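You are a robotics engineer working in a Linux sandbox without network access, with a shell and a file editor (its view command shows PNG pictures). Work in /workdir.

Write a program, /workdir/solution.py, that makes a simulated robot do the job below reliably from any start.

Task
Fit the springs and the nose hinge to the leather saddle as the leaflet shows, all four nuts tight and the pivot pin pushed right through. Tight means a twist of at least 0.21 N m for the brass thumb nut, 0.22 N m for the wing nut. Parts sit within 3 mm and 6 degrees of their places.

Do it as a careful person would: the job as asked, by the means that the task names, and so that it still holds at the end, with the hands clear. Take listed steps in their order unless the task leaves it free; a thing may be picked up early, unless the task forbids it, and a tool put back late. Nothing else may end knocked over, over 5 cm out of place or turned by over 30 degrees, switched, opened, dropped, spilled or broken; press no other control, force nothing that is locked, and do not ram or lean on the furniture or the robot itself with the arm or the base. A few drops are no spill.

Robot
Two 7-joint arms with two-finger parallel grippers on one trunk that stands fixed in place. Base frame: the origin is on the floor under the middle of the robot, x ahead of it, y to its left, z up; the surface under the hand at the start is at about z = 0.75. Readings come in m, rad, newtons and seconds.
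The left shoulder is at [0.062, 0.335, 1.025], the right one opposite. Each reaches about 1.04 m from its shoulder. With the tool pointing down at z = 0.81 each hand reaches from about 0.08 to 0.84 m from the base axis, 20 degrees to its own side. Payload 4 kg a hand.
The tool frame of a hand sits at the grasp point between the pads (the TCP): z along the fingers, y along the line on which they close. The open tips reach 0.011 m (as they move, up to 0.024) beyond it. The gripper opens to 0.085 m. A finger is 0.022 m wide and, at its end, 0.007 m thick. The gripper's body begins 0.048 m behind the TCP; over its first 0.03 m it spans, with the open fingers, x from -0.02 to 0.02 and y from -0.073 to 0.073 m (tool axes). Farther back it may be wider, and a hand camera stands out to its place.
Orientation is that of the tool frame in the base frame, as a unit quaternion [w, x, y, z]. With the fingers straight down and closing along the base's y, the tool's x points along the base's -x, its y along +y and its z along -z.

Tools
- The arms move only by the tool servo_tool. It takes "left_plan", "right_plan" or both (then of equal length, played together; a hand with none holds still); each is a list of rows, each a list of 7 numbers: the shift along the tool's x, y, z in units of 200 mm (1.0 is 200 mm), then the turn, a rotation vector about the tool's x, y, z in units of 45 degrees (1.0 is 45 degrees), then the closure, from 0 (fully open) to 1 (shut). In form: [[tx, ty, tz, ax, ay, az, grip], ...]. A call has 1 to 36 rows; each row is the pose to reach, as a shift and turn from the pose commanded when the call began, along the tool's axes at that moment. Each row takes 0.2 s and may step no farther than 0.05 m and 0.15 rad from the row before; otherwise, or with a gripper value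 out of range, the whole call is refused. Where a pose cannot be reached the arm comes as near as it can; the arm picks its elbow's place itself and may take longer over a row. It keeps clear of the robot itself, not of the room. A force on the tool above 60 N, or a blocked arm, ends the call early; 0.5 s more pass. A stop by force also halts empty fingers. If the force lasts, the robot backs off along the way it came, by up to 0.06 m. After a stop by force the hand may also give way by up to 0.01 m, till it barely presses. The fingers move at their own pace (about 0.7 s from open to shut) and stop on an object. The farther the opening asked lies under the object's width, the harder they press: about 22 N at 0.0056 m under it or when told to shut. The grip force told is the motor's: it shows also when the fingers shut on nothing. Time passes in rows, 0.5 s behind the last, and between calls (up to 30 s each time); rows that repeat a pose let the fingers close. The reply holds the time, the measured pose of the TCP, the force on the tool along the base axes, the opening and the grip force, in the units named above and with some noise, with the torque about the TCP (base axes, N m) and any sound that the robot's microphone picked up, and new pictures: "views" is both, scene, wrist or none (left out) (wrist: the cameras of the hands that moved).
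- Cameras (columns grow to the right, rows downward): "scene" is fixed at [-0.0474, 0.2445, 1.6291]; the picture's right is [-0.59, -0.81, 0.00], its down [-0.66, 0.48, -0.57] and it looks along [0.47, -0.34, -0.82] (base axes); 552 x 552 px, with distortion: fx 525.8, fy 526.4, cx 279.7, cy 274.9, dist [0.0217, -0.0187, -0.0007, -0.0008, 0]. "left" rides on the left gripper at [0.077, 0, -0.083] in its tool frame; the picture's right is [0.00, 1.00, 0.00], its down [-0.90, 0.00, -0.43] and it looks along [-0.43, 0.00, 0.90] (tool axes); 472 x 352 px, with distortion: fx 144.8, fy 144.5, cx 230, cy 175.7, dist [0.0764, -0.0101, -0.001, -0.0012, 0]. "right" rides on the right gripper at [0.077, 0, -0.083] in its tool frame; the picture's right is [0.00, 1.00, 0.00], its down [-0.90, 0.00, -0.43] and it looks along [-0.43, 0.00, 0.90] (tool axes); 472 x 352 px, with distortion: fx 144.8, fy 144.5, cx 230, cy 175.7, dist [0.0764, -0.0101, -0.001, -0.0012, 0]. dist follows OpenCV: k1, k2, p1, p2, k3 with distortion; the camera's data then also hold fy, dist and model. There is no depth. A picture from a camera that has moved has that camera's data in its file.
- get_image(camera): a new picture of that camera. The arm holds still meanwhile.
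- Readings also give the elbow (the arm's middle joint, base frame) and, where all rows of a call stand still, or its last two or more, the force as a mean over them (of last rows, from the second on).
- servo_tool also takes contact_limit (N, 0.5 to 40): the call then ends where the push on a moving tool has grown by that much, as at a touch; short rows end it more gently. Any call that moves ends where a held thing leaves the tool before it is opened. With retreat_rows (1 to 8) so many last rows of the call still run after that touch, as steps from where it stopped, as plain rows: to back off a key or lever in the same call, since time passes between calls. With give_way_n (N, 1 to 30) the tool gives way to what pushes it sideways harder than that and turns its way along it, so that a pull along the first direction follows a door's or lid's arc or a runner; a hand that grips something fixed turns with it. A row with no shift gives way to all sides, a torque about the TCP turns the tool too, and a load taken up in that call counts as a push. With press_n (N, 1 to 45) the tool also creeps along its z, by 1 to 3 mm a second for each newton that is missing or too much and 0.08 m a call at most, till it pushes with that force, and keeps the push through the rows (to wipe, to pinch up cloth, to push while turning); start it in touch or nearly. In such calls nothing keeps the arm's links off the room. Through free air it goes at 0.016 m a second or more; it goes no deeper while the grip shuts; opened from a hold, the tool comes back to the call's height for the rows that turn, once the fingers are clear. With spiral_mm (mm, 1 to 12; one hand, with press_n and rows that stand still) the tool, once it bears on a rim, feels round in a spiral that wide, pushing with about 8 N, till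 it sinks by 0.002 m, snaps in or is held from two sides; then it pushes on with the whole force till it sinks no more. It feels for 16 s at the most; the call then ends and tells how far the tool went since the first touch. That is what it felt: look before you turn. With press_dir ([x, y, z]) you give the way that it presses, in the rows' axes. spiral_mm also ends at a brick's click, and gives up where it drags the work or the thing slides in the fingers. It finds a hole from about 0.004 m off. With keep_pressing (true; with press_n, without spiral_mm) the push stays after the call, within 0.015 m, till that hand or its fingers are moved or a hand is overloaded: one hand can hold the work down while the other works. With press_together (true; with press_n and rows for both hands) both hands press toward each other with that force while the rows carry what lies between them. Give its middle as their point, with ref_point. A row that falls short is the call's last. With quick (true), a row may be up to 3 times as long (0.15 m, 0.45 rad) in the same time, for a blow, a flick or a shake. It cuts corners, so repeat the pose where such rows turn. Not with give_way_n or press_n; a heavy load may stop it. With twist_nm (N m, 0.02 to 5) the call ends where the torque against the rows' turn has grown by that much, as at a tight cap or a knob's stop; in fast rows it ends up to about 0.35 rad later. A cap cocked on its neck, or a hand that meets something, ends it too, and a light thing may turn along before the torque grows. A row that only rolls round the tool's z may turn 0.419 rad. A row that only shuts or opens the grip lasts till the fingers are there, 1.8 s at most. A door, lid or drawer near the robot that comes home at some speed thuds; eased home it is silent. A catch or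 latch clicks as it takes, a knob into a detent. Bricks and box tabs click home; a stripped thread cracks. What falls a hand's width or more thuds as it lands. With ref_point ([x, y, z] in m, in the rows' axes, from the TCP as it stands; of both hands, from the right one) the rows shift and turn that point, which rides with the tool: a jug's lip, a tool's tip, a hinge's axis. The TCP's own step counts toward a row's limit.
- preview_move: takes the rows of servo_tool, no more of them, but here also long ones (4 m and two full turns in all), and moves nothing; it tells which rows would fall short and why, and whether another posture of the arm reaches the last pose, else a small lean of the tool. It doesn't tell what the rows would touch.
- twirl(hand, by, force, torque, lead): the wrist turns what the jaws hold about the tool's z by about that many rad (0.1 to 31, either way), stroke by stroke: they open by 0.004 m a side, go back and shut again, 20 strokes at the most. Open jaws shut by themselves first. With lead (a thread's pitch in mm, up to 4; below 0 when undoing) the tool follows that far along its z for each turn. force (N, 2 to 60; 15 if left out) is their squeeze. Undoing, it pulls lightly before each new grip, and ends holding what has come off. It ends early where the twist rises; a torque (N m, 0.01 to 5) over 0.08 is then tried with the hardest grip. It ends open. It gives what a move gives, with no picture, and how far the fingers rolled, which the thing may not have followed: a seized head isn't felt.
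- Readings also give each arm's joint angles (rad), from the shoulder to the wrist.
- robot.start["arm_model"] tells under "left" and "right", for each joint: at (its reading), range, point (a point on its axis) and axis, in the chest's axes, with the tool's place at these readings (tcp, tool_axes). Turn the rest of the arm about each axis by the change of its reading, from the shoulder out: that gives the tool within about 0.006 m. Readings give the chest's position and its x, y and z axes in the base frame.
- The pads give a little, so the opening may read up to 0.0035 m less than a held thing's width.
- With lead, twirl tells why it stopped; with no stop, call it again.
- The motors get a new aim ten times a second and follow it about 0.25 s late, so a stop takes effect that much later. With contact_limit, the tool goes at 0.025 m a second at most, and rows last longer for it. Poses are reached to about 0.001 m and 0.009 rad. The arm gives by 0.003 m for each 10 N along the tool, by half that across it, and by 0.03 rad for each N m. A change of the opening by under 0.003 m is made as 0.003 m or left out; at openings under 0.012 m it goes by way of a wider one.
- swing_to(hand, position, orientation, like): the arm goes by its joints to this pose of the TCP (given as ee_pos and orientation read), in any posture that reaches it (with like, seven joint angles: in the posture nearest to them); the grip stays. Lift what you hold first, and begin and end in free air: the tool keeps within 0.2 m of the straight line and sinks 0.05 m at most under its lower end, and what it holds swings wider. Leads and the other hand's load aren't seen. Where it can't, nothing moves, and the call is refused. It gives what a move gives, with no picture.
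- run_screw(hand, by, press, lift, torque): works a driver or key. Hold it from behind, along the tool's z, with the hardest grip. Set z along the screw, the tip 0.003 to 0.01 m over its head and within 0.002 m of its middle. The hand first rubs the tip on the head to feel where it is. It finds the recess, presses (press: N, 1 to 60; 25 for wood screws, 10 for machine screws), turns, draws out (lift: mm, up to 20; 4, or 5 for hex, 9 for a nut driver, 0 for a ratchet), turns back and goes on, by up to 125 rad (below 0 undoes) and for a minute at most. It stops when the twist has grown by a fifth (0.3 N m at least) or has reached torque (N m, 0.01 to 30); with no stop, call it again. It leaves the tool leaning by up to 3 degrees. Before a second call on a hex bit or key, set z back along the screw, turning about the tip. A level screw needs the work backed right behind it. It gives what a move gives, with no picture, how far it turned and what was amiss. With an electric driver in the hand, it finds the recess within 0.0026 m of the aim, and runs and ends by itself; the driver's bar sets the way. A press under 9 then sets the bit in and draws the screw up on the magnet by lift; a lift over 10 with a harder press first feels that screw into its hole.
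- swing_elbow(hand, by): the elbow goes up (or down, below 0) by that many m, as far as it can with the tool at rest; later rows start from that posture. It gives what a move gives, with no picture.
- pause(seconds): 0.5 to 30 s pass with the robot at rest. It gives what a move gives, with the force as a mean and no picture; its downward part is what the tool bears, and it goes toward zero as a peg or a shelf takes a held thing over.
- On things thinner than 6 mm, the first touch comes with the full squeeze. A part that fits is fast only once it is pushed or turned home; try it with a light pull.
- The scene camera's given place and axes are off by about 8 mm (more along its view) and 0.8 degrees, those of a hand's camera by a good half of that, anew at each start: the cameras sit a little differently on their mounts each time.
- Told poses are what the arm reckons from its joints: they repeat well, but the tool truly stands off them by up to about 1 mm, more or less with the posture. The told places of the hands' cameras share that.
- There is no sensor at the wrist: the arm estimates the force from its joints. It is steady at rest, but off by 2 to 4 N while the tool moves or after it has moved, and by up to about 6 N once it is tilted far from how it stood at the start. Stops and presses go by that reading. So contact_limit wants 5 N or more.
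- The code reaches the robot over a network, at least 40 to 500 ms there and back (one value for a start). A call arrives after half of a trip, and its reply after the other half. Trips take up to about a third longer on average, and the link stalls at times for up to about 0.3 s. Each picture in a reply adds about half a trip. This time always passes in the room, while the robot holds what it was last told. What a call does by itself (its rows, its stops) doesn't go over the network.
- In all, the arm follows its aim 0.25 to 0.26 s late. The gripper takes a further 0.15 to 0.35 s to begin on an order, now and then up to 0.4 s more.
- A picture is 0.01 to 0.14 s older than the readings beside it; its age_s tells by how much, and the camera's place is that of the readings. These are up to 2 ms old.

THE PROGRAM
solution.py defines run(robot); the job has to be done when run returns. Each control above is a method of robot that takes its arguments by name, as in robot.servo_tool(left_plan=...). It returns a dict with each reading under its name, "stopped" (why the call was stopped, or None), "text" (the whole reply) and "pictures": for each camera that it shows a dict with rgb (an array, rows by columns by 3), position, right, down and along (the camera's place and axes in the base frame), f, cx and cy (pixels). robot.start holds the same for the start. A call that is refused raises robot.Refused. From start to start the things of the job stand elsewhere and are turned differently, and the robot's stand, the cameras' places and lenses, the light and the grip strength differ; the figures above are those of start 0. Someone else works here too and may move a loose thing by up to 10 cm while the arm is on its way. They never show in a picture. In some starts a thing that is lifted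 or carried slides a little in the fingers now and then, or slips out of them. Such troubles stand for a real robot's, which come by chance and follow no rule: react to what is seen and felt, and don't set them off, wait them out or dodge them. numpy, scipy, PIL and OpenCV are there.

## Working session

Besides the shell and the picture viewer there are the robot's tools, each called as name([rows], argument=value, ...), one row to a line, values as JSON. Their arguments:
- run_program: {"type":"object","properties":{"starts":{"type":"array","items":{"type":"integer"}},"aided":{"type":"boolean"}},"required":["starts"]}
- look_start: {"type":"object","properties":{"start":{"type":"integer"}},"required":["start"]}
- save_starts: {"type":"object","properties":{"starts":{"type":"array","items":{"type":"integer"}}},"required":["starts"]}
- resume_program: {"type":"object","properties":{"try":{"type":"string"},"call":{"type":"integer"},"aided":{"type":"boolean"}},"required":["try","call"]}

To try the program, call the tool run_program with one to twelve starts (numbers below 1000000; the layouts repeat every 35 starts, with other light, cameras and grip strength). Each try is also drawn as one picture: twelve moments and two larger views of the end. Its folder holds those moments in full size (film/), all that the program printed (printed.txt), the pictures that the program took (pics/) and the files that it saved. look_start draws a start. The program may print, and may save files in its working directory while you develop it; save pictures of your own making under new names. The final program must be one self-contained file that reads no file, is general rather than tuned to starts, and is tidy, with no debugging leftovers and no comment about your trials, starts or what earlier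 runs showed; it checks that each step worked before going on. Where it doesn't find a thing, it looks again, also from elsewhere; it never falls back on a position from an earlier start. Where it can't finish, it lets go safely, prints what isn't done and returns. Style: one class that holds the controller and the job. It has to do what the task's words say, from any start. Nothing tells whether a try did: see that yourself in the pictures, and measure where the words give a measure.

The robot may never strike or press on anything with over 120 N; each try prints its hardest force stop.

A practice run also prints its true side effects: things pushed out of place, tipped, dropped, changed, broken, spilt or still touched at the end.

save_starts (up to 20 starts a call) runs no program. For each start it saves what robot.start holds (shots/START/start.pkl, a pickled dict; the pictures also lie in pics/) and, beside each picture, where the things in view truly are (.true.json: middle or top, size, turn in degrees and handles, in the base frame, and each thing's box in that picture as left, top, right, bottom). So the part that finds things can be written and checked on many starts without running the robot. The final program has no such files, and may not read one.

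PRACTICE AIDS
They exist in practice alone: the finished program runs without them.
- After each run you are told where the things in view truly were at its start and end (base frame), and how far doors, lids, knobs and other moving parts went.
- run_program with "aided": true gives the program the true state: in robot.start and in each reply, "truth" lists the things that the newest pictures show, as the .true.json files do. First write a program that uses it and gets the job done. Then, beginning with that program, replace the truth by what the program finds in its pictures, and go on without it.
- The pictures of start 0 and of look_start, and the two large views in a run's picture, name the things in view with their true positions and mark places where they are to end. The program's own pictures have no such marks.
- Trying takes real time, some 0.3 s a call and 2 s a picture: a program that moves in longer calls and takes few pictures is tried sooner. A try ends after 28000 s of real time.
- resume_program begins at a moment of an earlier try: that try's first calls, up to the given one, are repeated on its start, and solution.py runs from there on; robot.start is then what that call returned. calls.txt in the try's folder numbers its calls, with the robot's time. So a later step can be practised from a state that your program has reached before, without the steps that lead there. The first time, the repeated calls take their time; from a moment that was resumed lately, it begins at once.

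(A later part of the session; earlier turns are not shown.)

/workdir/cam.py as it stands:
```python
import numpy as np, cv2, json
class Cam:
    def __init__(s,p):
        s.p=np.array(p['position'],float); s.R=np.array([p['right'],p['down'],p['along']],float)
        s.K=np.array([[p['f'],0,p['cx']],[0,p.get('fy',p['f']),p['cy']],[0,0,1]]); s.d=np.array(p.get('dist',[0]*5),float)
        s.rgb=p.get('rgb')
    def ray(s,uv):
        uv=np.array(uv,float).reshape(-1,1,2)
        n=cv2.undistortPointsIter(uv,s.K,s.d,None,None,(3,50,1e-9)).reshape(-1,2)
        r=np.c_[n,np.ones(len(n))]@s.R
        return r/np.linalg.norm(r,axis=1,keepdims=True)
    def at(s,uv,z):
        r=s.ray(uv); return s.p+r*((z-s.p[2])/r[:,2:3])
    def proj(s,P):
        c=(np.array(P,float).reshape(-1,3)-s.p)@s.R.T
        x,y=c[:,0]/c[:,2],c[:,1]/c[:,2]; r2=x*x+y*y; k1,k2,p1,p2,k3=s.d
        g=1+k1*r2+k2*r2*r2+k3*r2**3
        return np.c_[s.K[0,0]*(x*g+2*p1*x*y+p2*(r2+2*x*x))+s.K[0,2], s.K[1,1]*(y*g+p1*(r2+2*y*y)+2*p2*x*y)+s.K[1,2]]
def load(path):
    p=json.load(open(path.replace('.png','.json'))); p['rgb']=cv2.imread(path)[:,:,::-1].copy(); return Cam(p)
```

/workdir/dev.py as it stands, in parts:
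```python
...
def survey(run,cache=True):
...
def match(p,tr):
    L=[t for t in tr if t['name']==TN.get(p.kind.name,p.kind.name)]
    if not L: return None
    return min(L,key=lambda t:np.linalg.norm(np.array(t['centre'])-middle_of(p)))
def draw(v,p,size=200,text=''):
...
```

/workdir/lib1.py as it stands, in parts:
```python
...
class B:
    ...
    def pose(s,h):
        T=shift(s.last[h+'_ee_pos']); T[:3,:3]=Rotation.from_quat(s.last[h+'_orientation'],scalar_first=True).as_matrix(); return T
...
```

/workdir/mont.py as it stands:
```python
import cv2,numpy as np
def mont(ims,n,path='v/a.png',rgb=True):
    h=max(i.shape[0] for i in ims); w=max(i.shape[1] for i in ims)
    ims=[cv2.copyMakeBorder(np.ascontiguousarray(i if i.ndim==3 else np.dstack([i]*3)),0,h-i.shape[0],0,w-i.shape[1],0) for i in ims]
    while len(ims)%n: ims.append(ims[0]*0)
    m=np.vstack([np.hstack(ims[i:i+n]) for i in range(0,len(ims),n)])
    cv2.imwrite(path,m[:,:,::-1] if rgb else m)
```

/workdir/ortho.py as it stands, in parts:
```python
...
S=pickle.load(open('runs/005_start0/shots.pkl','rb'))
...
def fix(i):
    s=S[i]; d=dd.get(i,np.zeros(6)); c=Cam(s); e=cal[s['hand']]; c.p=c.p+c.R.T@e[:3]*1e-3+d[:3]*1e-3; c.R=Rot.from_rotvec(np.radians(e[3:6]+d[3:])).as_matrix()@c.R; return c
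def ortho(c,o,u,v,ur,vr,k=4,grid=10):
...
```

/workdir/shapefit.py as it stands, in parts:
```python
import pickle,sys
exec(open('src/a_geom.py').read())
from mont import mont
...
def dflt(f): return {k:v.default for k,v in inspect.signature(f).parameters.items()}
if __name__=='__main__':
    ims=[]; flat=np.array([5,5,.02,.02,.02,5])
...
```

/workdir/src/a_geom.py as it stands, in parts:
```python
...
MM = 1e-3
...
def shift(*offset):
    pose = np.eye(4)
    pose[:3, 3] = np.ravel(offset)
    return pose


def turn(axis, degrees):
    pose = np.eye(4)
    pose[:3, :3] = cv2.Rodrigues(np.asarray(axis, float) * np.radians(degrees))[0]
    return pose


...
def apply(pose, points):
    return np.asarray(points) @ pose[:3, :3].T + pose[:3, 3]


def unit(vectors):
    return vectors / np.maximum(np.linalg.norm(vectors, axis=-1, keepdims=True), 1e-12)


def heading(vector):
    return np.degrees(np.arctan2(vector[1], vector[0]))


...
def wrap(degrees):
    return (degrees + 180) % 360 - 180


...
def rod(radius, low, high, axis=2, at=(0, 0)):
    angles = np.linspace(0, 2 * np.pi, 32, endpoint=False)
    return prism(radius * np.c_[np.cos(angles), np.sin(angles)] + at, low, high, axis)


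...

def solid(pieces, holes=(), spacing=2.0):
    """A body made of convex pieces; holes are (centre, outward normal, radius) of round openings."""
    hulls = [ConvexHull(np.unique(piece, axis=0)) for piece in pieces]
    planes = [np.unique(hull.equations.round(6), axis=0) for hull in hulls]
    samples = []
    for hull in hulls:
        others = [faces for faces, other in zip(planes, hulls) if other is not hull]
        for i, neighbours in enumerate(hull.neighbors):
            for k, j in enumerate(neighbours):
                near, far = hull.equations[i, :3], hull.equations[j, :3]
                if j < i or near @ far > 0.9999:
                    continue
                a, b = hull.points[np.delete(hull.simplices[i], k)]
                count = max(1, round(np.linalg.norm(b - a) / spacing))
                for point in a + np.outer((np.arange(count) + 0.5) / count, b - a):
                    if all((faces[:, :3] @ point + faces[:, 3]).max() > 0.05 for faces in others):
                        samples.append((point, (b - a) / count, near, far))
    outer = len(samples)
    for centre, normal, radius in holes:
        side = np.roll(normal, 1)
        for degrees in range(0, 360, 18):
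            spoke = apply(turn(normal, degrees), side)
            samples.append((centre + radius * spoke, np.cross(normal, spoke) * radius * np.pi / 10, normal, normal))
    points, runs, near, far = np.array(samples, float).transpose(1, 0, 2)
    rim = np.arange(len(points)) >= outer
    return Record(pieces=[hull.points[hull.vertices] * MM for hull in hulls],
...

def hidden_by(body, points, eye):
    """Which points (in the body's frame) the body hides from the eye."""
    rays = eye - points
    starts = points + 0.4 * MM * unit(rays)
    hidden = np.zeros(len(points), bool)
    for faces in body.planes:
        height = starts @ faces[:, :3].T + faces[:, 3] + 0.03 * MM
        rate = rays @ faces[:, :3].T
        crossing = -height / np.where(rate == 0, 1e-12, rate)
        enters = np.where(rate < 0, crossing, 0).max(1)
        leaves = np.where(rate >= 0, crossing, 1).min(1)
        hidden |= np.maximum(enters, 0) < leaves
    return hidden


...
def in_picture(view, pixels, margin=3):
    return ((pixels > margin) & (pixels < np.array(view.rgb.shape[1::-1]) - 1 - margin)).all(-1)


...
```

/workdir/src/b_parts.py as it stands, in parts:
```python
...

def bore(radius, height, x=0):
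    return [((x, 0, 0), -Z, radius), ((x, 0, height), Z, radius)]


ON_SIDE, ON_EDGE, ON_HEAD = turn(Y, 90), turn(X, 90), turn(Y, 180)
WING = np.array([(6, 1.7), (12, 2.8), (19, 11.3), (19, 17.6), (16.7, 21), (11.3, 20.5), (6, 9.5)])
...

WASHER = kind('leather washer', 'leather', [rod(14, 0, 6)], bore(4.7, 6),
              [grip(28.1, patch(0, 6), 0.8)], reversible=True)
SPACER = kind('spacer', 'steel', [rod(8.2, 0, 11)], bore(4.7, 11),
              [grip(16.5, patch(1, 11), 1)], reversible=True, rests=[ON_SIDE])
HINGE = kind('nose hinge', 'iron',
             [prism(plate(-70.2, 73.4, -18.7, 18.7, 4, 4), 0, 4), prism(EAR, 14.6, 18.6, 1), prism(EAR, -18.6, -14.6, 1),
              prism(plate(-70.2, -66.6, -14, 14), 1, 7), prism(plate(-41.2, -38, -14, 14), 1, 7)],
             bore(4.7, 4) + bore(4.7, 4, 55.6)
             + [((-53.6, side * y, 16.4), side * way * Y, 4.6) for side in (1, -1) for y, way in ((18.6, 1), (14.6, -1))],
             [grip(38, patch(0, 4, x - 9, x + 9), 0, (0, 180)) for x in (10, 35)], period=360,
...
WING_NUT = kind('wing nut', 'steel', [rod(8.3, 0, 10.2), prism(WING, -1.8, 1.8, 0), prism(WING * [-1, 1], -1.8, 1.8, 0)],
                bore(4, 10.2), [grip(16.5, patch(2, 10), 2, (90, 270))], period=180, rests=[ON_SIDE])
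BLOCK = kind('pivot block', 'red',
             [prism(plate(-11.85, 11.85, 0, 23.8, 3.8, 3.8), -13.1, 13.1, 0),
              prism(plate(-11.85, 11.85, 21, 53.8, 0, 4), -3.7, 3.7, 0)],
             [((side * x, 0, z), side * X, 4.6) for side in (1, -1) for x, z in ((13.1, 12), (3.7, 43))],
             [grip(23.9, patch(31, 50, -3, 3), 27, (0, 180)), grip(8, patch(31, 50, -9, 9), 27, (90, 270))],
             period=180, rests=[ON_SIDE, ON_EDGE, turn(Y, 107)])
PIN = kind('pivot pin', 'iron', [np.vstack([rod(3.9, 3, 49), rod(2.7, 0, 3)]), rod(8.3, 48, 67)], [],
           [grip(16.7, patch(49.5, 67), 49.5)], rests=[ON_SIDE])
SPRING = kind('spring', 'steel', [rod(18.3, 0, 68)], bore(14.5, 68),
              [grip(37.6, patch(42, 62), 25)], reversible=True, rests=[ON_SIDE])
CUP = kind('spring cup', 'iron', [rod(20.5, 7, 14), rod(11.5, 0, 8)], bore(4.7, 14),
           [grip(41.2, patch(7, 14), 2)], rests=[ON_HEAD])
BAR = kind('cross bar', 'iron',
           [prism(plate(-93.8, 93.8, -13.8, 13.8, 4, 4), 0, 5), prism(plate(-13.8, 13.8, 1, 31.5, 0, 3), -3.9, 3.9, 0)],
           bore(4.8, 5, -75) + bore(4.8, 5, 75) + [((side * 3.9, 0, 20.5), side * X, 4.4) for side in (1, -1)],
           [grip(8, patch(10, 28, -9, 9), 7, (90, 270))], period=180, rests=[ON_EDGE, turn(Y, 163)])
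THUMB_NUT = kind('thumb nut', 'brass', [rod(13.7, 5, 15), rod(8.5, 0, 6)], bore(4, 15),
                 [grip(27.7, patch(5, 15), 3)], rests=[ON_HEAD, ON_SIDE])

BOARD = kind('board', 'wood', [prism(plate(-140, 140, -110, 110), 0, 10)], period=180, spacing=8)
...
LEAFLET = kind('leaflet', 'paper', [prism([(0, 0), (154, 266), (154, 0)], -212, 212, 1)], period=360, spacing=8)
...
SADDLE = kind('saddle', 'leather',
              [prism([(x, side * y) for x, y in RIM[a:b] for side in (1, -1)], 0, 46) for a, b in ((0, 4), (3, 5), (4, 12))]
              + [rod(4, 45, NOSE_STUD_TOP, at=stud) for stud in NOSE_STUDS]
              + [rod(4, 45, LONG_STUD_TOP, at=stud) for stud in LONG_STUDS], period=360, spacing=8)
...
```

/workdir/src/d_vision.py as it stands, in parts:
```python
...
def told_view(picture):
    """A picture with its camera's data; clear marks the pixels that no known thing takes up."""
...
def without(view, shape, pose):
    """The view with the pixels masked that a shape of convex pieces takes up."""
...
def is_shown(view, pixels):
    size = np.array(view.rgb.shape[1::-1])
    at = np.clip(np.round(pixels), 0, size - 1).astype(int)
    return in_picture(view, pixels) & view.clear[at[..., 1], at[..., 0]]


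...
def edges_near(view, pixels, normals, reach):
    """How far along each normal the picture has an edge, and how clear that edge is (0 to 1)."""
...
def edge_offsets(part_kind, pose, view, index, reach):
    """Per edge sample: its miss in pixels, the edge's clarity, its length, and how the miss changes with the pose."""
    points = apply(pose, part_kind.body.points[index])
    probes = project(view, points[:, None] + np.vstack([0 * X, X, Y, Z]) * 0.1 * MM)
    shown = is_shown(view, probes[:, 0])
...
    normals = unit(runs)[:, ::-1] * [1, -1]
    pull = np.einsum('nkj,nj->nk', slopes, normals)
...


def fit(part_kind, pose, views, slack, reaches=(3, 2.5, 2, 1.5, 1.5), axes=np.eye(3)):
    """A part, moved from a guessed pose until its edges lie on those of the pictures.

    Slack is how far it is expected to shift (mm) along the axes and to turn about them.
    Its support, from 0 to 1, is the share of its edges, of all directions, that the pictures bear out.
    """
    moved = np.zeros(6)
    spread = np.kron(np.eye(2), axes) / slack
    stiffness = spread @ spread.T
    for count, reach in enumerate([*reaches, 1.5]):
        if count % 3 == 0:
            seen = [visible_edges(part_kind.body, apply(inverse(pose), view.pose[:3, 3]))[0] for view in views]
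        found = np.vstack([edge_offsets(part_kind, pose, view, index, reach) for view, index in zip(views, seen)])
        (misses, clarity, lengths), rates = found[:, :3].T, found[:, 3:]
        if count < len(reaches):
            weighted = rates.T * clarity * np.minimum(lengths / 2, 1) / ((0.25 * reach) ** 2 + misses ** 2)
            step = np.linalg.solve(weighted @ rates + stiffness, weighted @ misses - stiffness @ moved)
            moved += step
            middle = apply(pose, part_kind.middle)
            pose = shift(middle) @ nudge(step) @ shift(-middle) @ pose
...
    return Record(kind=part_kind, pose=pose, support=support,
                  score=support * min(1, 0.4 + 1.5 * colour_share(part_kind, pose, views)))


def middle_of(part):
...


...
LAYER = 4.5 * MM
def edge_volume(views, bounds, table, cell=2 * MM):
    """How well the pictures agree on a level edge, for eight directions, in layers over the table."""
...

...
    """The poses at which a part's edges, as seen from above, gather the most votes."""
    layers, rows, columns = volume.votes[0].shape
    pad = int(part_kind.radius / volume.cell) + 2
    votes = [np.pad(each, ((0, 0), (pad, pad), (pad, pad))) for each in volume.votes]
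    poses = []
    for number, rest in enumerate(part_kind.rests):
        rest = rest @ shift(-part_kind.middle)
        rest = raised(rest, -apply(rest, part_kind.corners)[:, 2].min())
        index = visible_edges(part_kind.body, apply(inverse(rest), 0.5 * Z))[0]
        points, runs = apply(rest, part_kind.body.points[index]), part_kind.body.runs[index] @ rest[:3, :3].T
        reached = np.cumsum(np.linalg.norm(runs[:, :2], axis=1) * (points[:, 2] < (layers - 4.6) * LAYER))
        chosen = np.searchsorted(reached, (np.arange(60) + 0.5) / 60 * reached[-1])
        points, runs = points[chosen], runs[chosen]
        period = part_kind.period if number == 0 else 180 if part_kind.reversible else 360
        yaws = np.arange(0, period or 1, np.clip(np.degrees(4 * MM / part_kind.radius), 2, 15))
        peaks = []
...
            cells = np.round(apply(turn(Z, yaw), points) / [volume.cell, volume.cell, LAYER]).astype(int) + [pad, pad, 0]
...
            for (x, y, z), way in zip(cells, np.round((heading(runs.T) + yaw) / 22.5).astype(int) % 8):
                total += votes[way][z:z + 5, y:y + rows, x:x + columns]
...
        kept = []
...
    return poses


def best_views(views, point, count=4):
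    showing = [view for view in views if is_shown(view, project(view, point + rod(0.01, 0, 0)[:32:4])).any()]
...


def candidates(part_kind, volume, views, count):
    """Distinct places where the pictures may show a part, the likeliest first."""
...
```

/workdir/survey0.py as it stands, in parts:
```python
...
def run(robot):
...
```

View /workdir/v/a.png

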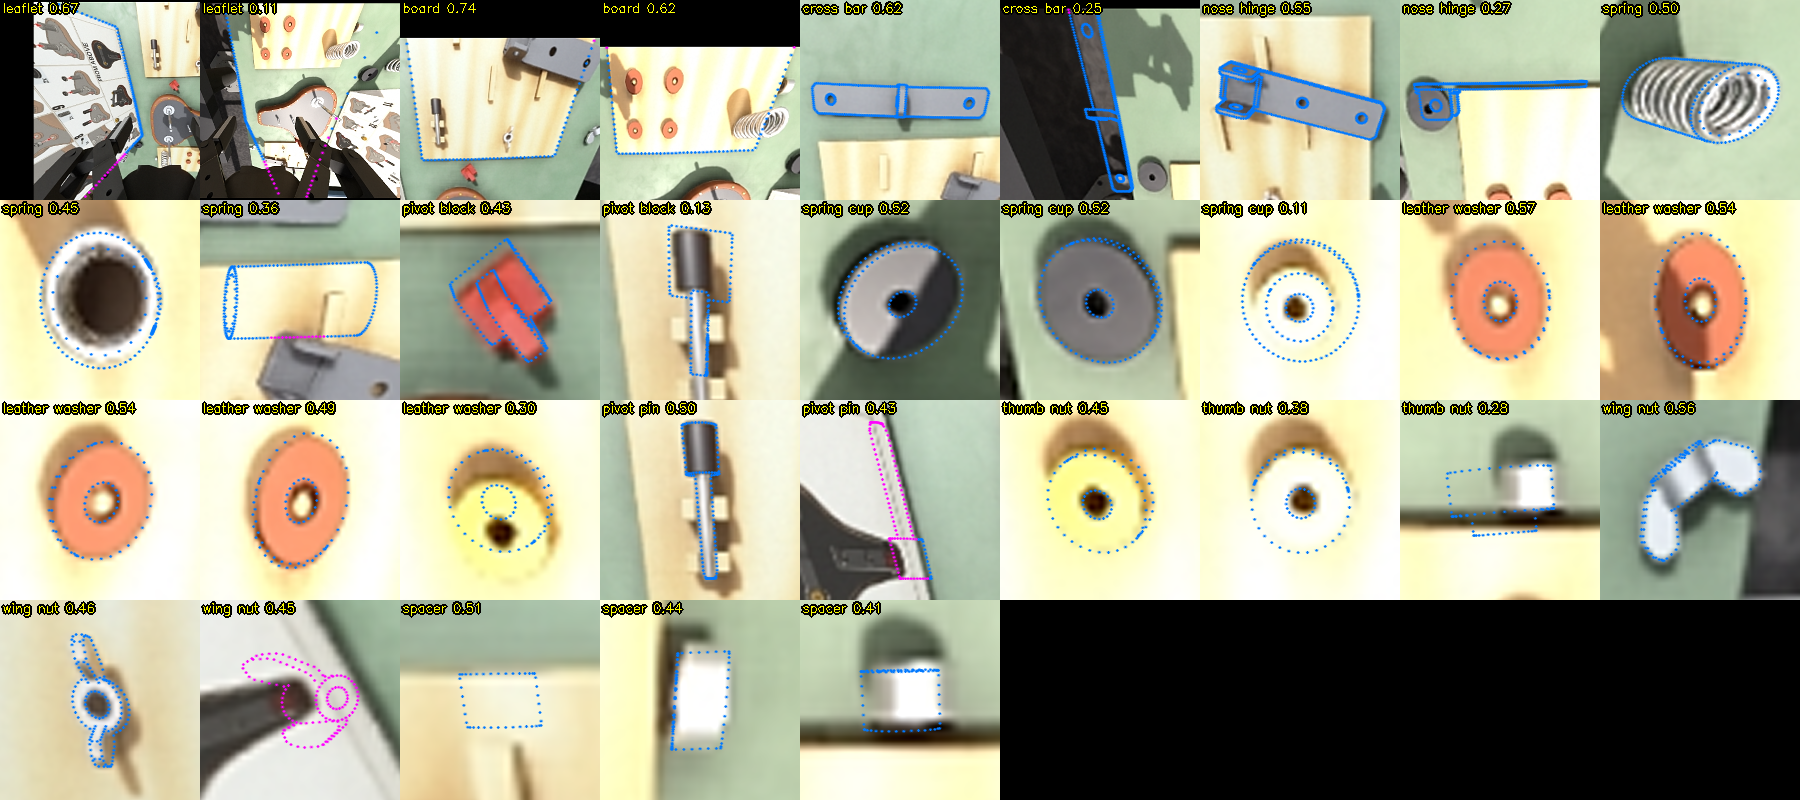

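```bash
cd /workdir && python - <<'E'
s=open('src/d_vision.py').read()
s=s.replace("""    shown = is_shown(view, probes[:, 0])
    if not shown.any():
        return np.zeros((0, 9))
    slopes = (probes[shown, 1:] - probes[shown, :1]) * 10
    runs = np.einsum('nk,nkj->nj', part_kind.body.runs[index[shown]] @ pose[:3, :3].T / MM, slopes)
    normals = unit(runs)[:, ::-1] * [1, -1]
    pull = np.einsum('nkj,nj->nk', slopes, normals)
    levers = np.radians(points[shown] - apply(pose, part_kind.middle)) / MM
    return np.c_[*edges_near(view, probes[shown, 0], normals, reach), np.linalg.norm(runs, axis=1),
                 pull, np.cross(levers, pull)]
""","""    shown = is_shown(view, probes[:, 0])
    slopes = (probes[:, 1:] - probes[:, :1]) * 10
    runs = np.einsum('nk,nkj->nj', part_kind.body.runs[index] @ pose[:3, :3].T / MM, slopes)
    normals = unit(runs)[:, ::-1] * [1, -1]
    pull = np.einsum('nkj,nj->nk', slopes, normals)
    levers = np.radians(points - apply(pose, part_kind.middle)) / MM
    misses, clarity = edges_near(view, probes[:, 0], normals, reach)
    lengths = np.linalg.norm(runs, axis=1) * (0.8 * shown + 0.2 * in_picture(view, probes[:, 0]))
    return np.c_[misses, clarity * shown, lengths, pull, np.cross(levers, pull)]
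""")
s=s.replace("""    support = (clarity * np.exp(-2 * misses ** 2)) @ lengths / (lengths.sum() + 10)
""","""    ways = np.radians(np.arange(0, 180, 30))
    shares = (unit(rates[:, :2]) @ [np.cos(ways), np.sin(ways)]) ** 4 * lengths[:, None]
    supports = (clarity * np.exp(-2 * misses ** 2)) @ shares / (shares.sum(0) + 5)
    support = np.sqrt(supports.min() * supports.mean())
""")
s=s.replace("is the share of its edges that the pictures bear out.","is the share of its edges, of all directions, that the pictures bear out.")
a=s.index("        best, attitude = np.zeros((5"); b=s.index("def best_views")
s=s[:a]+"""        peaks = []
        for yaw in yaws:
            cells = np.round(apply(turn(Z, yaw), points) / [volume.cell, volume.cell, LAYER]).astype(int) + [pad, pad, 0]
            total = np.zeros((5, rows, columns), np.int16)
            for (x, y, z), way in zip(cells, np.round((heading(runs.T) + yaw) / 22.5).astype(int) % 8):
                total += votes[way][z:z + 5, y:y + rows, x:x + columns]
            top = total.max(0) * volume.open
            spots = np.argwhere((top == cv2.dilate(top, np.ones((5, 5)))) & (top > top.max() // 2))
            peaks += [(top[row, column], yaw, volume.grid[row, column] + total[:, row, column].argmax() * LAYER * Z)
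                      for row, column in spots[np.argsort(-top[tuple(spots.T)])[:count]]]
        kept = []
        for _, yaw, place in sorted(peaks, key=lambda peak: -peak[0]):
            rivals = [other for other, there in kept if np.linalg.norm((place - there)[:2]) < 0.5 * part_kind.radius]
            if len(kept) < count and len(rivals) < variants and all(abs(wrap(yaw - other)) > 25 for other in rivals):
                kept.append((yaw, place))
        poses += [shift(place) @ turn(Z, yaw) @ rest for yaw, place in kept]
    return poses


"""+s[b:]
s=s.replace("def guesses(part_kind, volume, count):","def guesses(part_kind, volume, count, variants=2):")
s=s.replace("""    return sorted(showing, key=lambda view: np.linalg.norm(view.pose[:3, 3] - point))[:count]
""","""    showing.sort(key=lambda view: np.linalg.norm(view.pose[:3, 3] - point))
    return [view for view in showing if view.side == showing[0].side][:count]
""")
open('src/d_vision.py','w').write(s)
E
cat > t2.py <<'E'
from dev import *
cv2.setNumThreads(1)
def one(run):
    vs,cal,tr=survey(run); S=cal['right'][1]; out=[run]; bad=[]
    vs=[without(v,SADDLE.body,cal[v.side][1]) for v in vs]; x,y=S[:2,3]
    vol=edge_volume(vs,(x-.31,x+.3,y-.56,y+.56),.75)
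    for k,n in((LEAFLET,1),(BOARD,2),(BAR,1),(HINGE,1),(BLOCK,1),(CUP,2),(WASHER,4),(SPRING,2),(PIN,1),(THUMB_NUT,2),(WING_NUT,2),(SPACER,2)):
        c=candidates(k,vol,vs,6+4*n); o=[]
        for j,p in enumerate(c[:n+1]):
            t=match(p,tr); d=np.linalg.norm(middle_of(p)-t['centre'])*1e3 if t and k is not WING_NUT else 0; o.append(f"{p.score*100:.0f}"+(f"d{d:.0f}" if d>4 and j<n else ''))
            if j<n and (d>4 or p.score<.3) or j==n and p.score>.8*c[n-1].score: bad.append(draw((best_views(vs,middle_of(p)) or vs)[0],p,150,text=f'{run[9:]} {k.name} {j} {o[-1]}'))
        out.append(k.name.split()[-1][:4]+' '+' '.join(o[:n])+'|'+''.join(o[n:]))
        for p in c[:n]:
            if k is not BOARD:
                vs=[without(v,k.body,p.pose) for v in vs]
                cv2.fillConvexPoly(vol.open,cv2.convexHull(np.int32((apply(p.pose,k.corners)-vol.grid[0,0])[:,:2]/vol.cell+.5)),0)
    return ', '.join(out),bad
if __name__=='__main__':
    from multiprocessing import Pool
    ims=[]
    for o,b in Pool(2).map(one,[os.path.basename(d) for a in sys.argv[1:] for d in sorted(glob.glob('runs/'+a))],1): print(o); ims+=b
    mont(ims,min(len(ims),12))
E
time python t2.py '026*'
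```

```text
026_start0, leaf 74|8, boar 72 55|17, bar 38|15, hing 52|17, bloc 51|13, cup 62 53|24, wash 70 67 64 62|22, spri 50d5 9d107|9, pin 36d4|14, nut 59 52|19, nut 50 45|35, spac 63 58|19
026_start1, leaf 74|6, boar 76 58|21, bar 53|11, hing 49|13, bloc 62|10, cup 48 29|26, wash 48 45 44 40|31, spri 36 33|12, pin 42|11, nut 39 39|20, nut 46 30|26, spac 35 30d21|10
026_start14, leaf 73|11, boar 72 70|15, bar 26|12, hing 47|16, bloc 43|13, cup 49 41|12, wash 55 50 47 47|39, spri 47 13d35|12, pin 40d4|18, nut 49 47|26, nut 54 51|32, spac 58 47|11
026_start22, leaf 40|9, boar 70 68|22, bar 55|16, hing 51|10, bloc 51|13, cup 50 45d4|13, wash 66 66 65 64|22, spri 47 46|15, pin 44|16, nut 58 49|25, nut 49 43|36, spac 67 58|12
026_start5, leaf 79|16, boar 73 61|17, bar 55|15, hing 51|16, bloc 26|12, cup 50 48|31, wash 54 51 50 46|25, spri 44d6 43d4|29, pin 45|13, nut 44 36|20, nut 55 48|16, spac 37 35|24
026_start8, leaf 65|6, boar 69 64|24, bar 36d4|11, hing 55|11, bloc 60|11, cup 50 49|33, wash 67 66 62 59|26, spri 46 35|8, pin 45d4|7, nut 50 50|22, nut 47 44|31, spac 53 30|11
real	1m9.846s
user	2m14.104s
sys	0m1.658s
```

View /workdir/v/a.png

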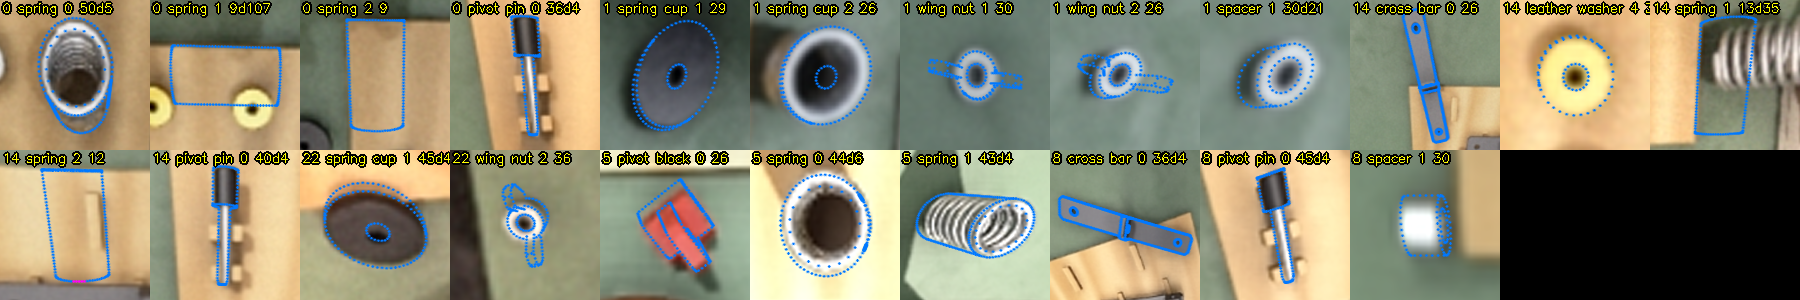

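```bash
cd /workdir && cat > t1.py <<'E'
from dev import *
import ortho
def V(i):
    c=ortho.fix(i); v=told_view(ortho.S[i]); v.pose=shift(c.p); v.pose[:3,:3]=Rotation.from_matrix(c.R.T).as_matrix(); v.side=ortho.S[i]['hand']; return v
ims=[]
for i,s in enumerate(ortho.S):
    if s['tag'] in('spring','lying'):
        v=V(i)
        for T in (shift(.655,.037,.769)@turn(Y,90)@shift(0,0,-.034),shift(.565,.114,.76))[(s['tag']=='spring'):][:1]:
            ims.append(draw(v,Record(kind=SPRING,pose=T),300,str(i)))
vs,cal,tr=survey('026_start14'); p=Record(kind=SPRING,pose=shift(.709,.121,.75))
ims+=[draw(v,p,300) for v in best_views(vs,middle_of(p),2)]
vs,cal,tr=survey('026_start1')
ims+=[cv2.resize(v.rgb[40:190,a:a+150],(300,300),interpolation=cv2.INTER_CUBIC) for v,a in((vs[0],150),)]+[cv2.resize(vs[10].rgb[0:150,150:300],(300,300),interpolation=cv2.INTER_CUBIC)]
mont(ims,6)
E
python t1.py
```

```text
(no output)
```

View /workdir/v/a.png

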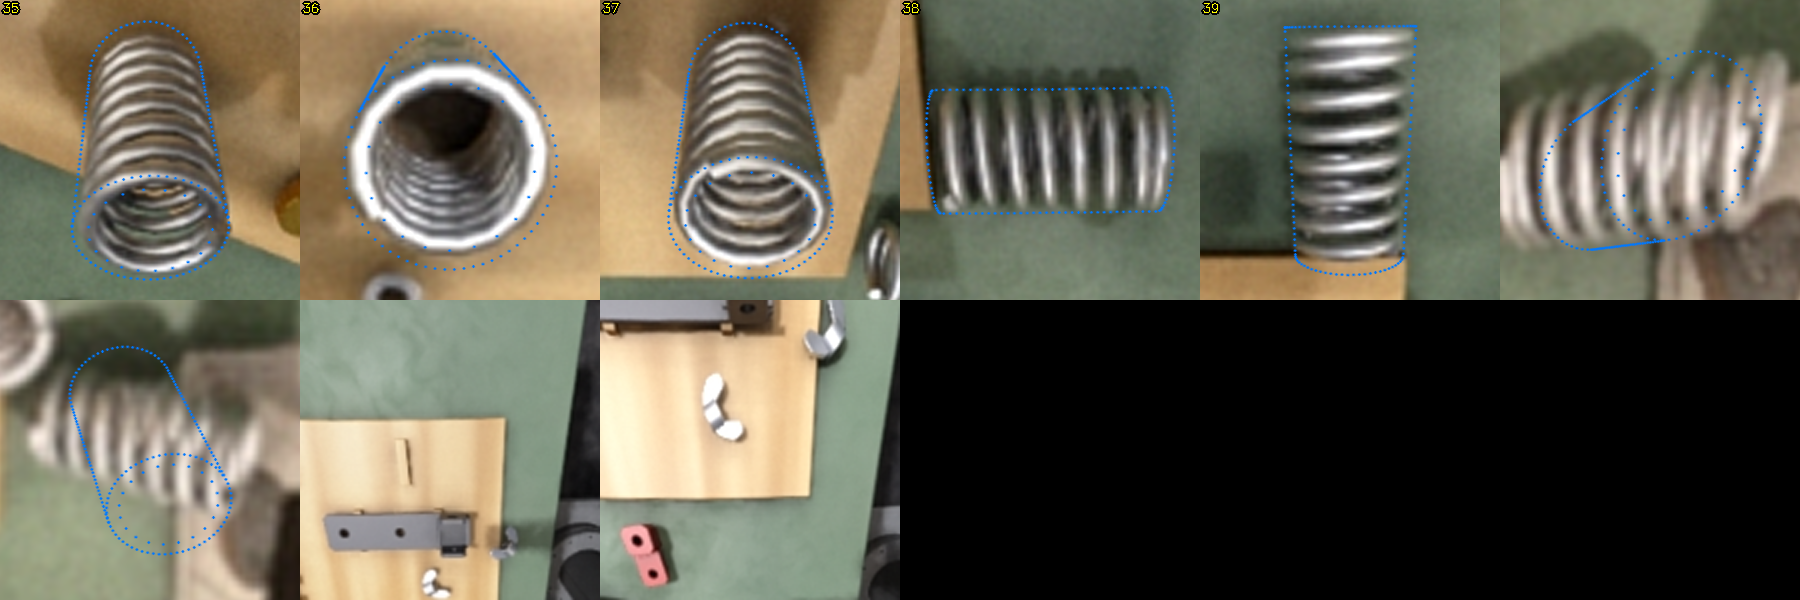

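```bash
cd /workdir && python - <<'E'
s=open('src/a_geom.py').read()
a=s.index("    outer = len(samples)"); b=s.index("def hidden_by")
s=s[:a]+"""    marked = np.arange(len(samples) + len(marks)) >= len(samples)
    samples += [(point, run, normal, normal) for point, run, normal in marks]
    points, runs, near, far = np.array(samples, float).transpose(1, 0, 2)
    return Record(pieces=[hull.points[hull.vertices] * MM for hull in hulls],
                  planes=[faces * [1, 1, 1, MM] for faces in planes],
                  points=points * MM, runs=runs * MM, near=near, far=far, sharp=marked | ((near * far).sum(1) < 0.6))


"""+s[b:]
s=s.replace('''def solid(pieces, holes=(), spacing=2.0):
    """A body made of convex pieces; holes are (centre, outward normal, radius) of round openings."""''','''def hole(centre, normal, radius):
    """The rim of a round opening in a face, as marks."""
    spokes = [apply(turn(normal, degrees), np.roll(normal, 1)) * radius for degrees in range(0, 360, 18)]
    return [(centre + spoke, np.cross(normal, spoke) * np.pi / 10, normal) for spoke in spokes]


def bore(radius, low, high, axis=2, at=(0, 0)):
    way, foot = np.eye(3)[axis], np.insert(np.array(at, float), axis, 0)
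    return hole(foot + low * way, -way, radius) + hole(foot + high * way, way, radius)


def coil(radius, low, high, pitch, width):
    """The two sides of a wound wire, as marks."""
    heights = np.arange(low, high, pitch / 24)
    spokes = [apply(turn(Z, 360 * height / pitch), X) for height in heights]
    return [(radius * spoke + (height + side * width / 2) * Z, (2 * np.pi * radius * np.cross(Z, spoke) + pitch * Z) / 24, spoke)
            for height, spoke in zip(heights, spokes) for side in (1, -1)]


def solid(pieces, marks=(), spacing=2.0):
    """A body made of convex pieces, with samples of its edges; marks are (point, run, normal) of lines on it."""''')
open('src/a_geom.py','w').write(s)
s=open('src/b_parts.py').read()
a=s.index("def bore("); b=s.index("ON_SIDE, ON_EDGE")
s=s[:a]+s[b:]
s=s.replace("holes","marks")
for o,n in (("bore(4.7, 6)","bore(4.7, 0, 6)"),("bore(4.7, 11)","bore(4.7, 0, 11)"),("bore(4, 10.2)","bore(4, 0, 10.2)"),("bore(4.7, 14)","bore(4.7, 0, 14)"),("bore(4, 15)","bore(4, 0, 15)"),
 ("""bore(4.7, 4) + bore(4.7, 4, 55.6)
             + [((-53.6, side * y, 16.4), side * way * Y, 4.6) for side in (1, -1) for y, way in ((18.6, 1), (14.6, -1))],""","""bore(4.7, 0, 4) + bore(4.7, 0, 4, at=(55.6, 0))
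             + bore(4.6, 14.6, 18.6, 1, (-53.6, 16.4)) + bore(4.6, -18.6, -14.6, 1, (-53.6, 16.4)),"""),
 ("[((side * x, 0, z), side * X, 4.6) for side in (1, -1) for x, z in ((13.1, 12), (3.7, 43))]","bore(4.6, -13.1, 13.1, 0, (0, 12)) + bore(4.6, -3.7, 3.7, 0, (0, 43))"),
 ("bore(4.8, 5, -75) + bore(4.8, 5, 75) + [((side * 3.9, 0, 20.5), side * X, 4.4) for side in (1, -1)]","bore(4.8, 0, 5, at=(-75, 0)) + bore(4.8, 0, 5, at=(75, 0)) + bore(4.4, -3.9, 3.9, 0, (0, 20.5))"),
 ("[rod(18.3, 0, 68)], bore(14.5, 68),","[np.vstack([rod(18, 2.5, 65.5), rod(16, 0, 68)])],\n              bore(14, 0, 68) + coil(17.5, 7, 61, 8.8, 3),"),
 ("25)], reversible=True, rests=[ON_SIDE])","25)], reversible=True, rests=[ON_SIDE, turn(Y, 60)])"),
 ("(90, 270))], period=180, rests=[ON_SIDE])","(90, 270))], period=180,\n                rests=[turn(Y, pitch) @ turn(Z, roll) for pitch in (90, 55) for roll in (0, 28, -28)])"),
 ("rests=[ON_HEAD])","rests=[ON_HEAD, turn(Y, 30)])"),("rests=[ON_HEAD, ON_SIDE])","rests=[ON_HEAD, ON_SIDE, turn(Y, 40)])")):
    assert o in s,o; s=s.replace(o,n)
open('src/b_parts.py','w').write(s)
s=open('src/d_vision.py').read()
s=s.replace("period = part_kind.period if number == 0 else 180 if part_kind.reversible else 360","period = part_kind.period if abs(rest[2, 2]) > 0.999 else 360").replace("for number, rest in enumerate(part_kind.rests):","for rest in part_kind.rests:")
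s=s.replace("all(abs(wrap(yaw - other)) > 25 for other in rivals)","all(abs(wrap(yaw - other)) > 25 for other in rivals)")
s=s.replace("        yaws = np.arange(0, period or 1,","        if part_kind.reversible and abs(rest[2, 2]) < 0.001:\n            period = 180\n        yaws = np.arange(0, period or 1,")
s=s.replace("np.c_[misses, clarity * shown, lengths, pull,","np.c_[misses, clarity * shown, lengths, np.linalg.norm(levers[:, :2], axis=1), pull,")
s=s.replace("(misses, clarity, lengths), rates = found[:, :3].T, found[:, 3:]","(misses, clarity, lengths, levers), rates = found[:, :4].T, found[:, 4:]")
s=s.replace("shares = (unit(rates[:, :2]) @ [np.cos(ways), np.sin(ways)]) ** 4","shares = np.c_[unit(rates[:, :2]) @ [np.cos(ways), np.sin(ways)], levers / levers.max()] ** 4")
open('src/d_vision.py','w').write(s)
E
cat src/*.py survey0.py > solution.py
```

```text
(no output)
```

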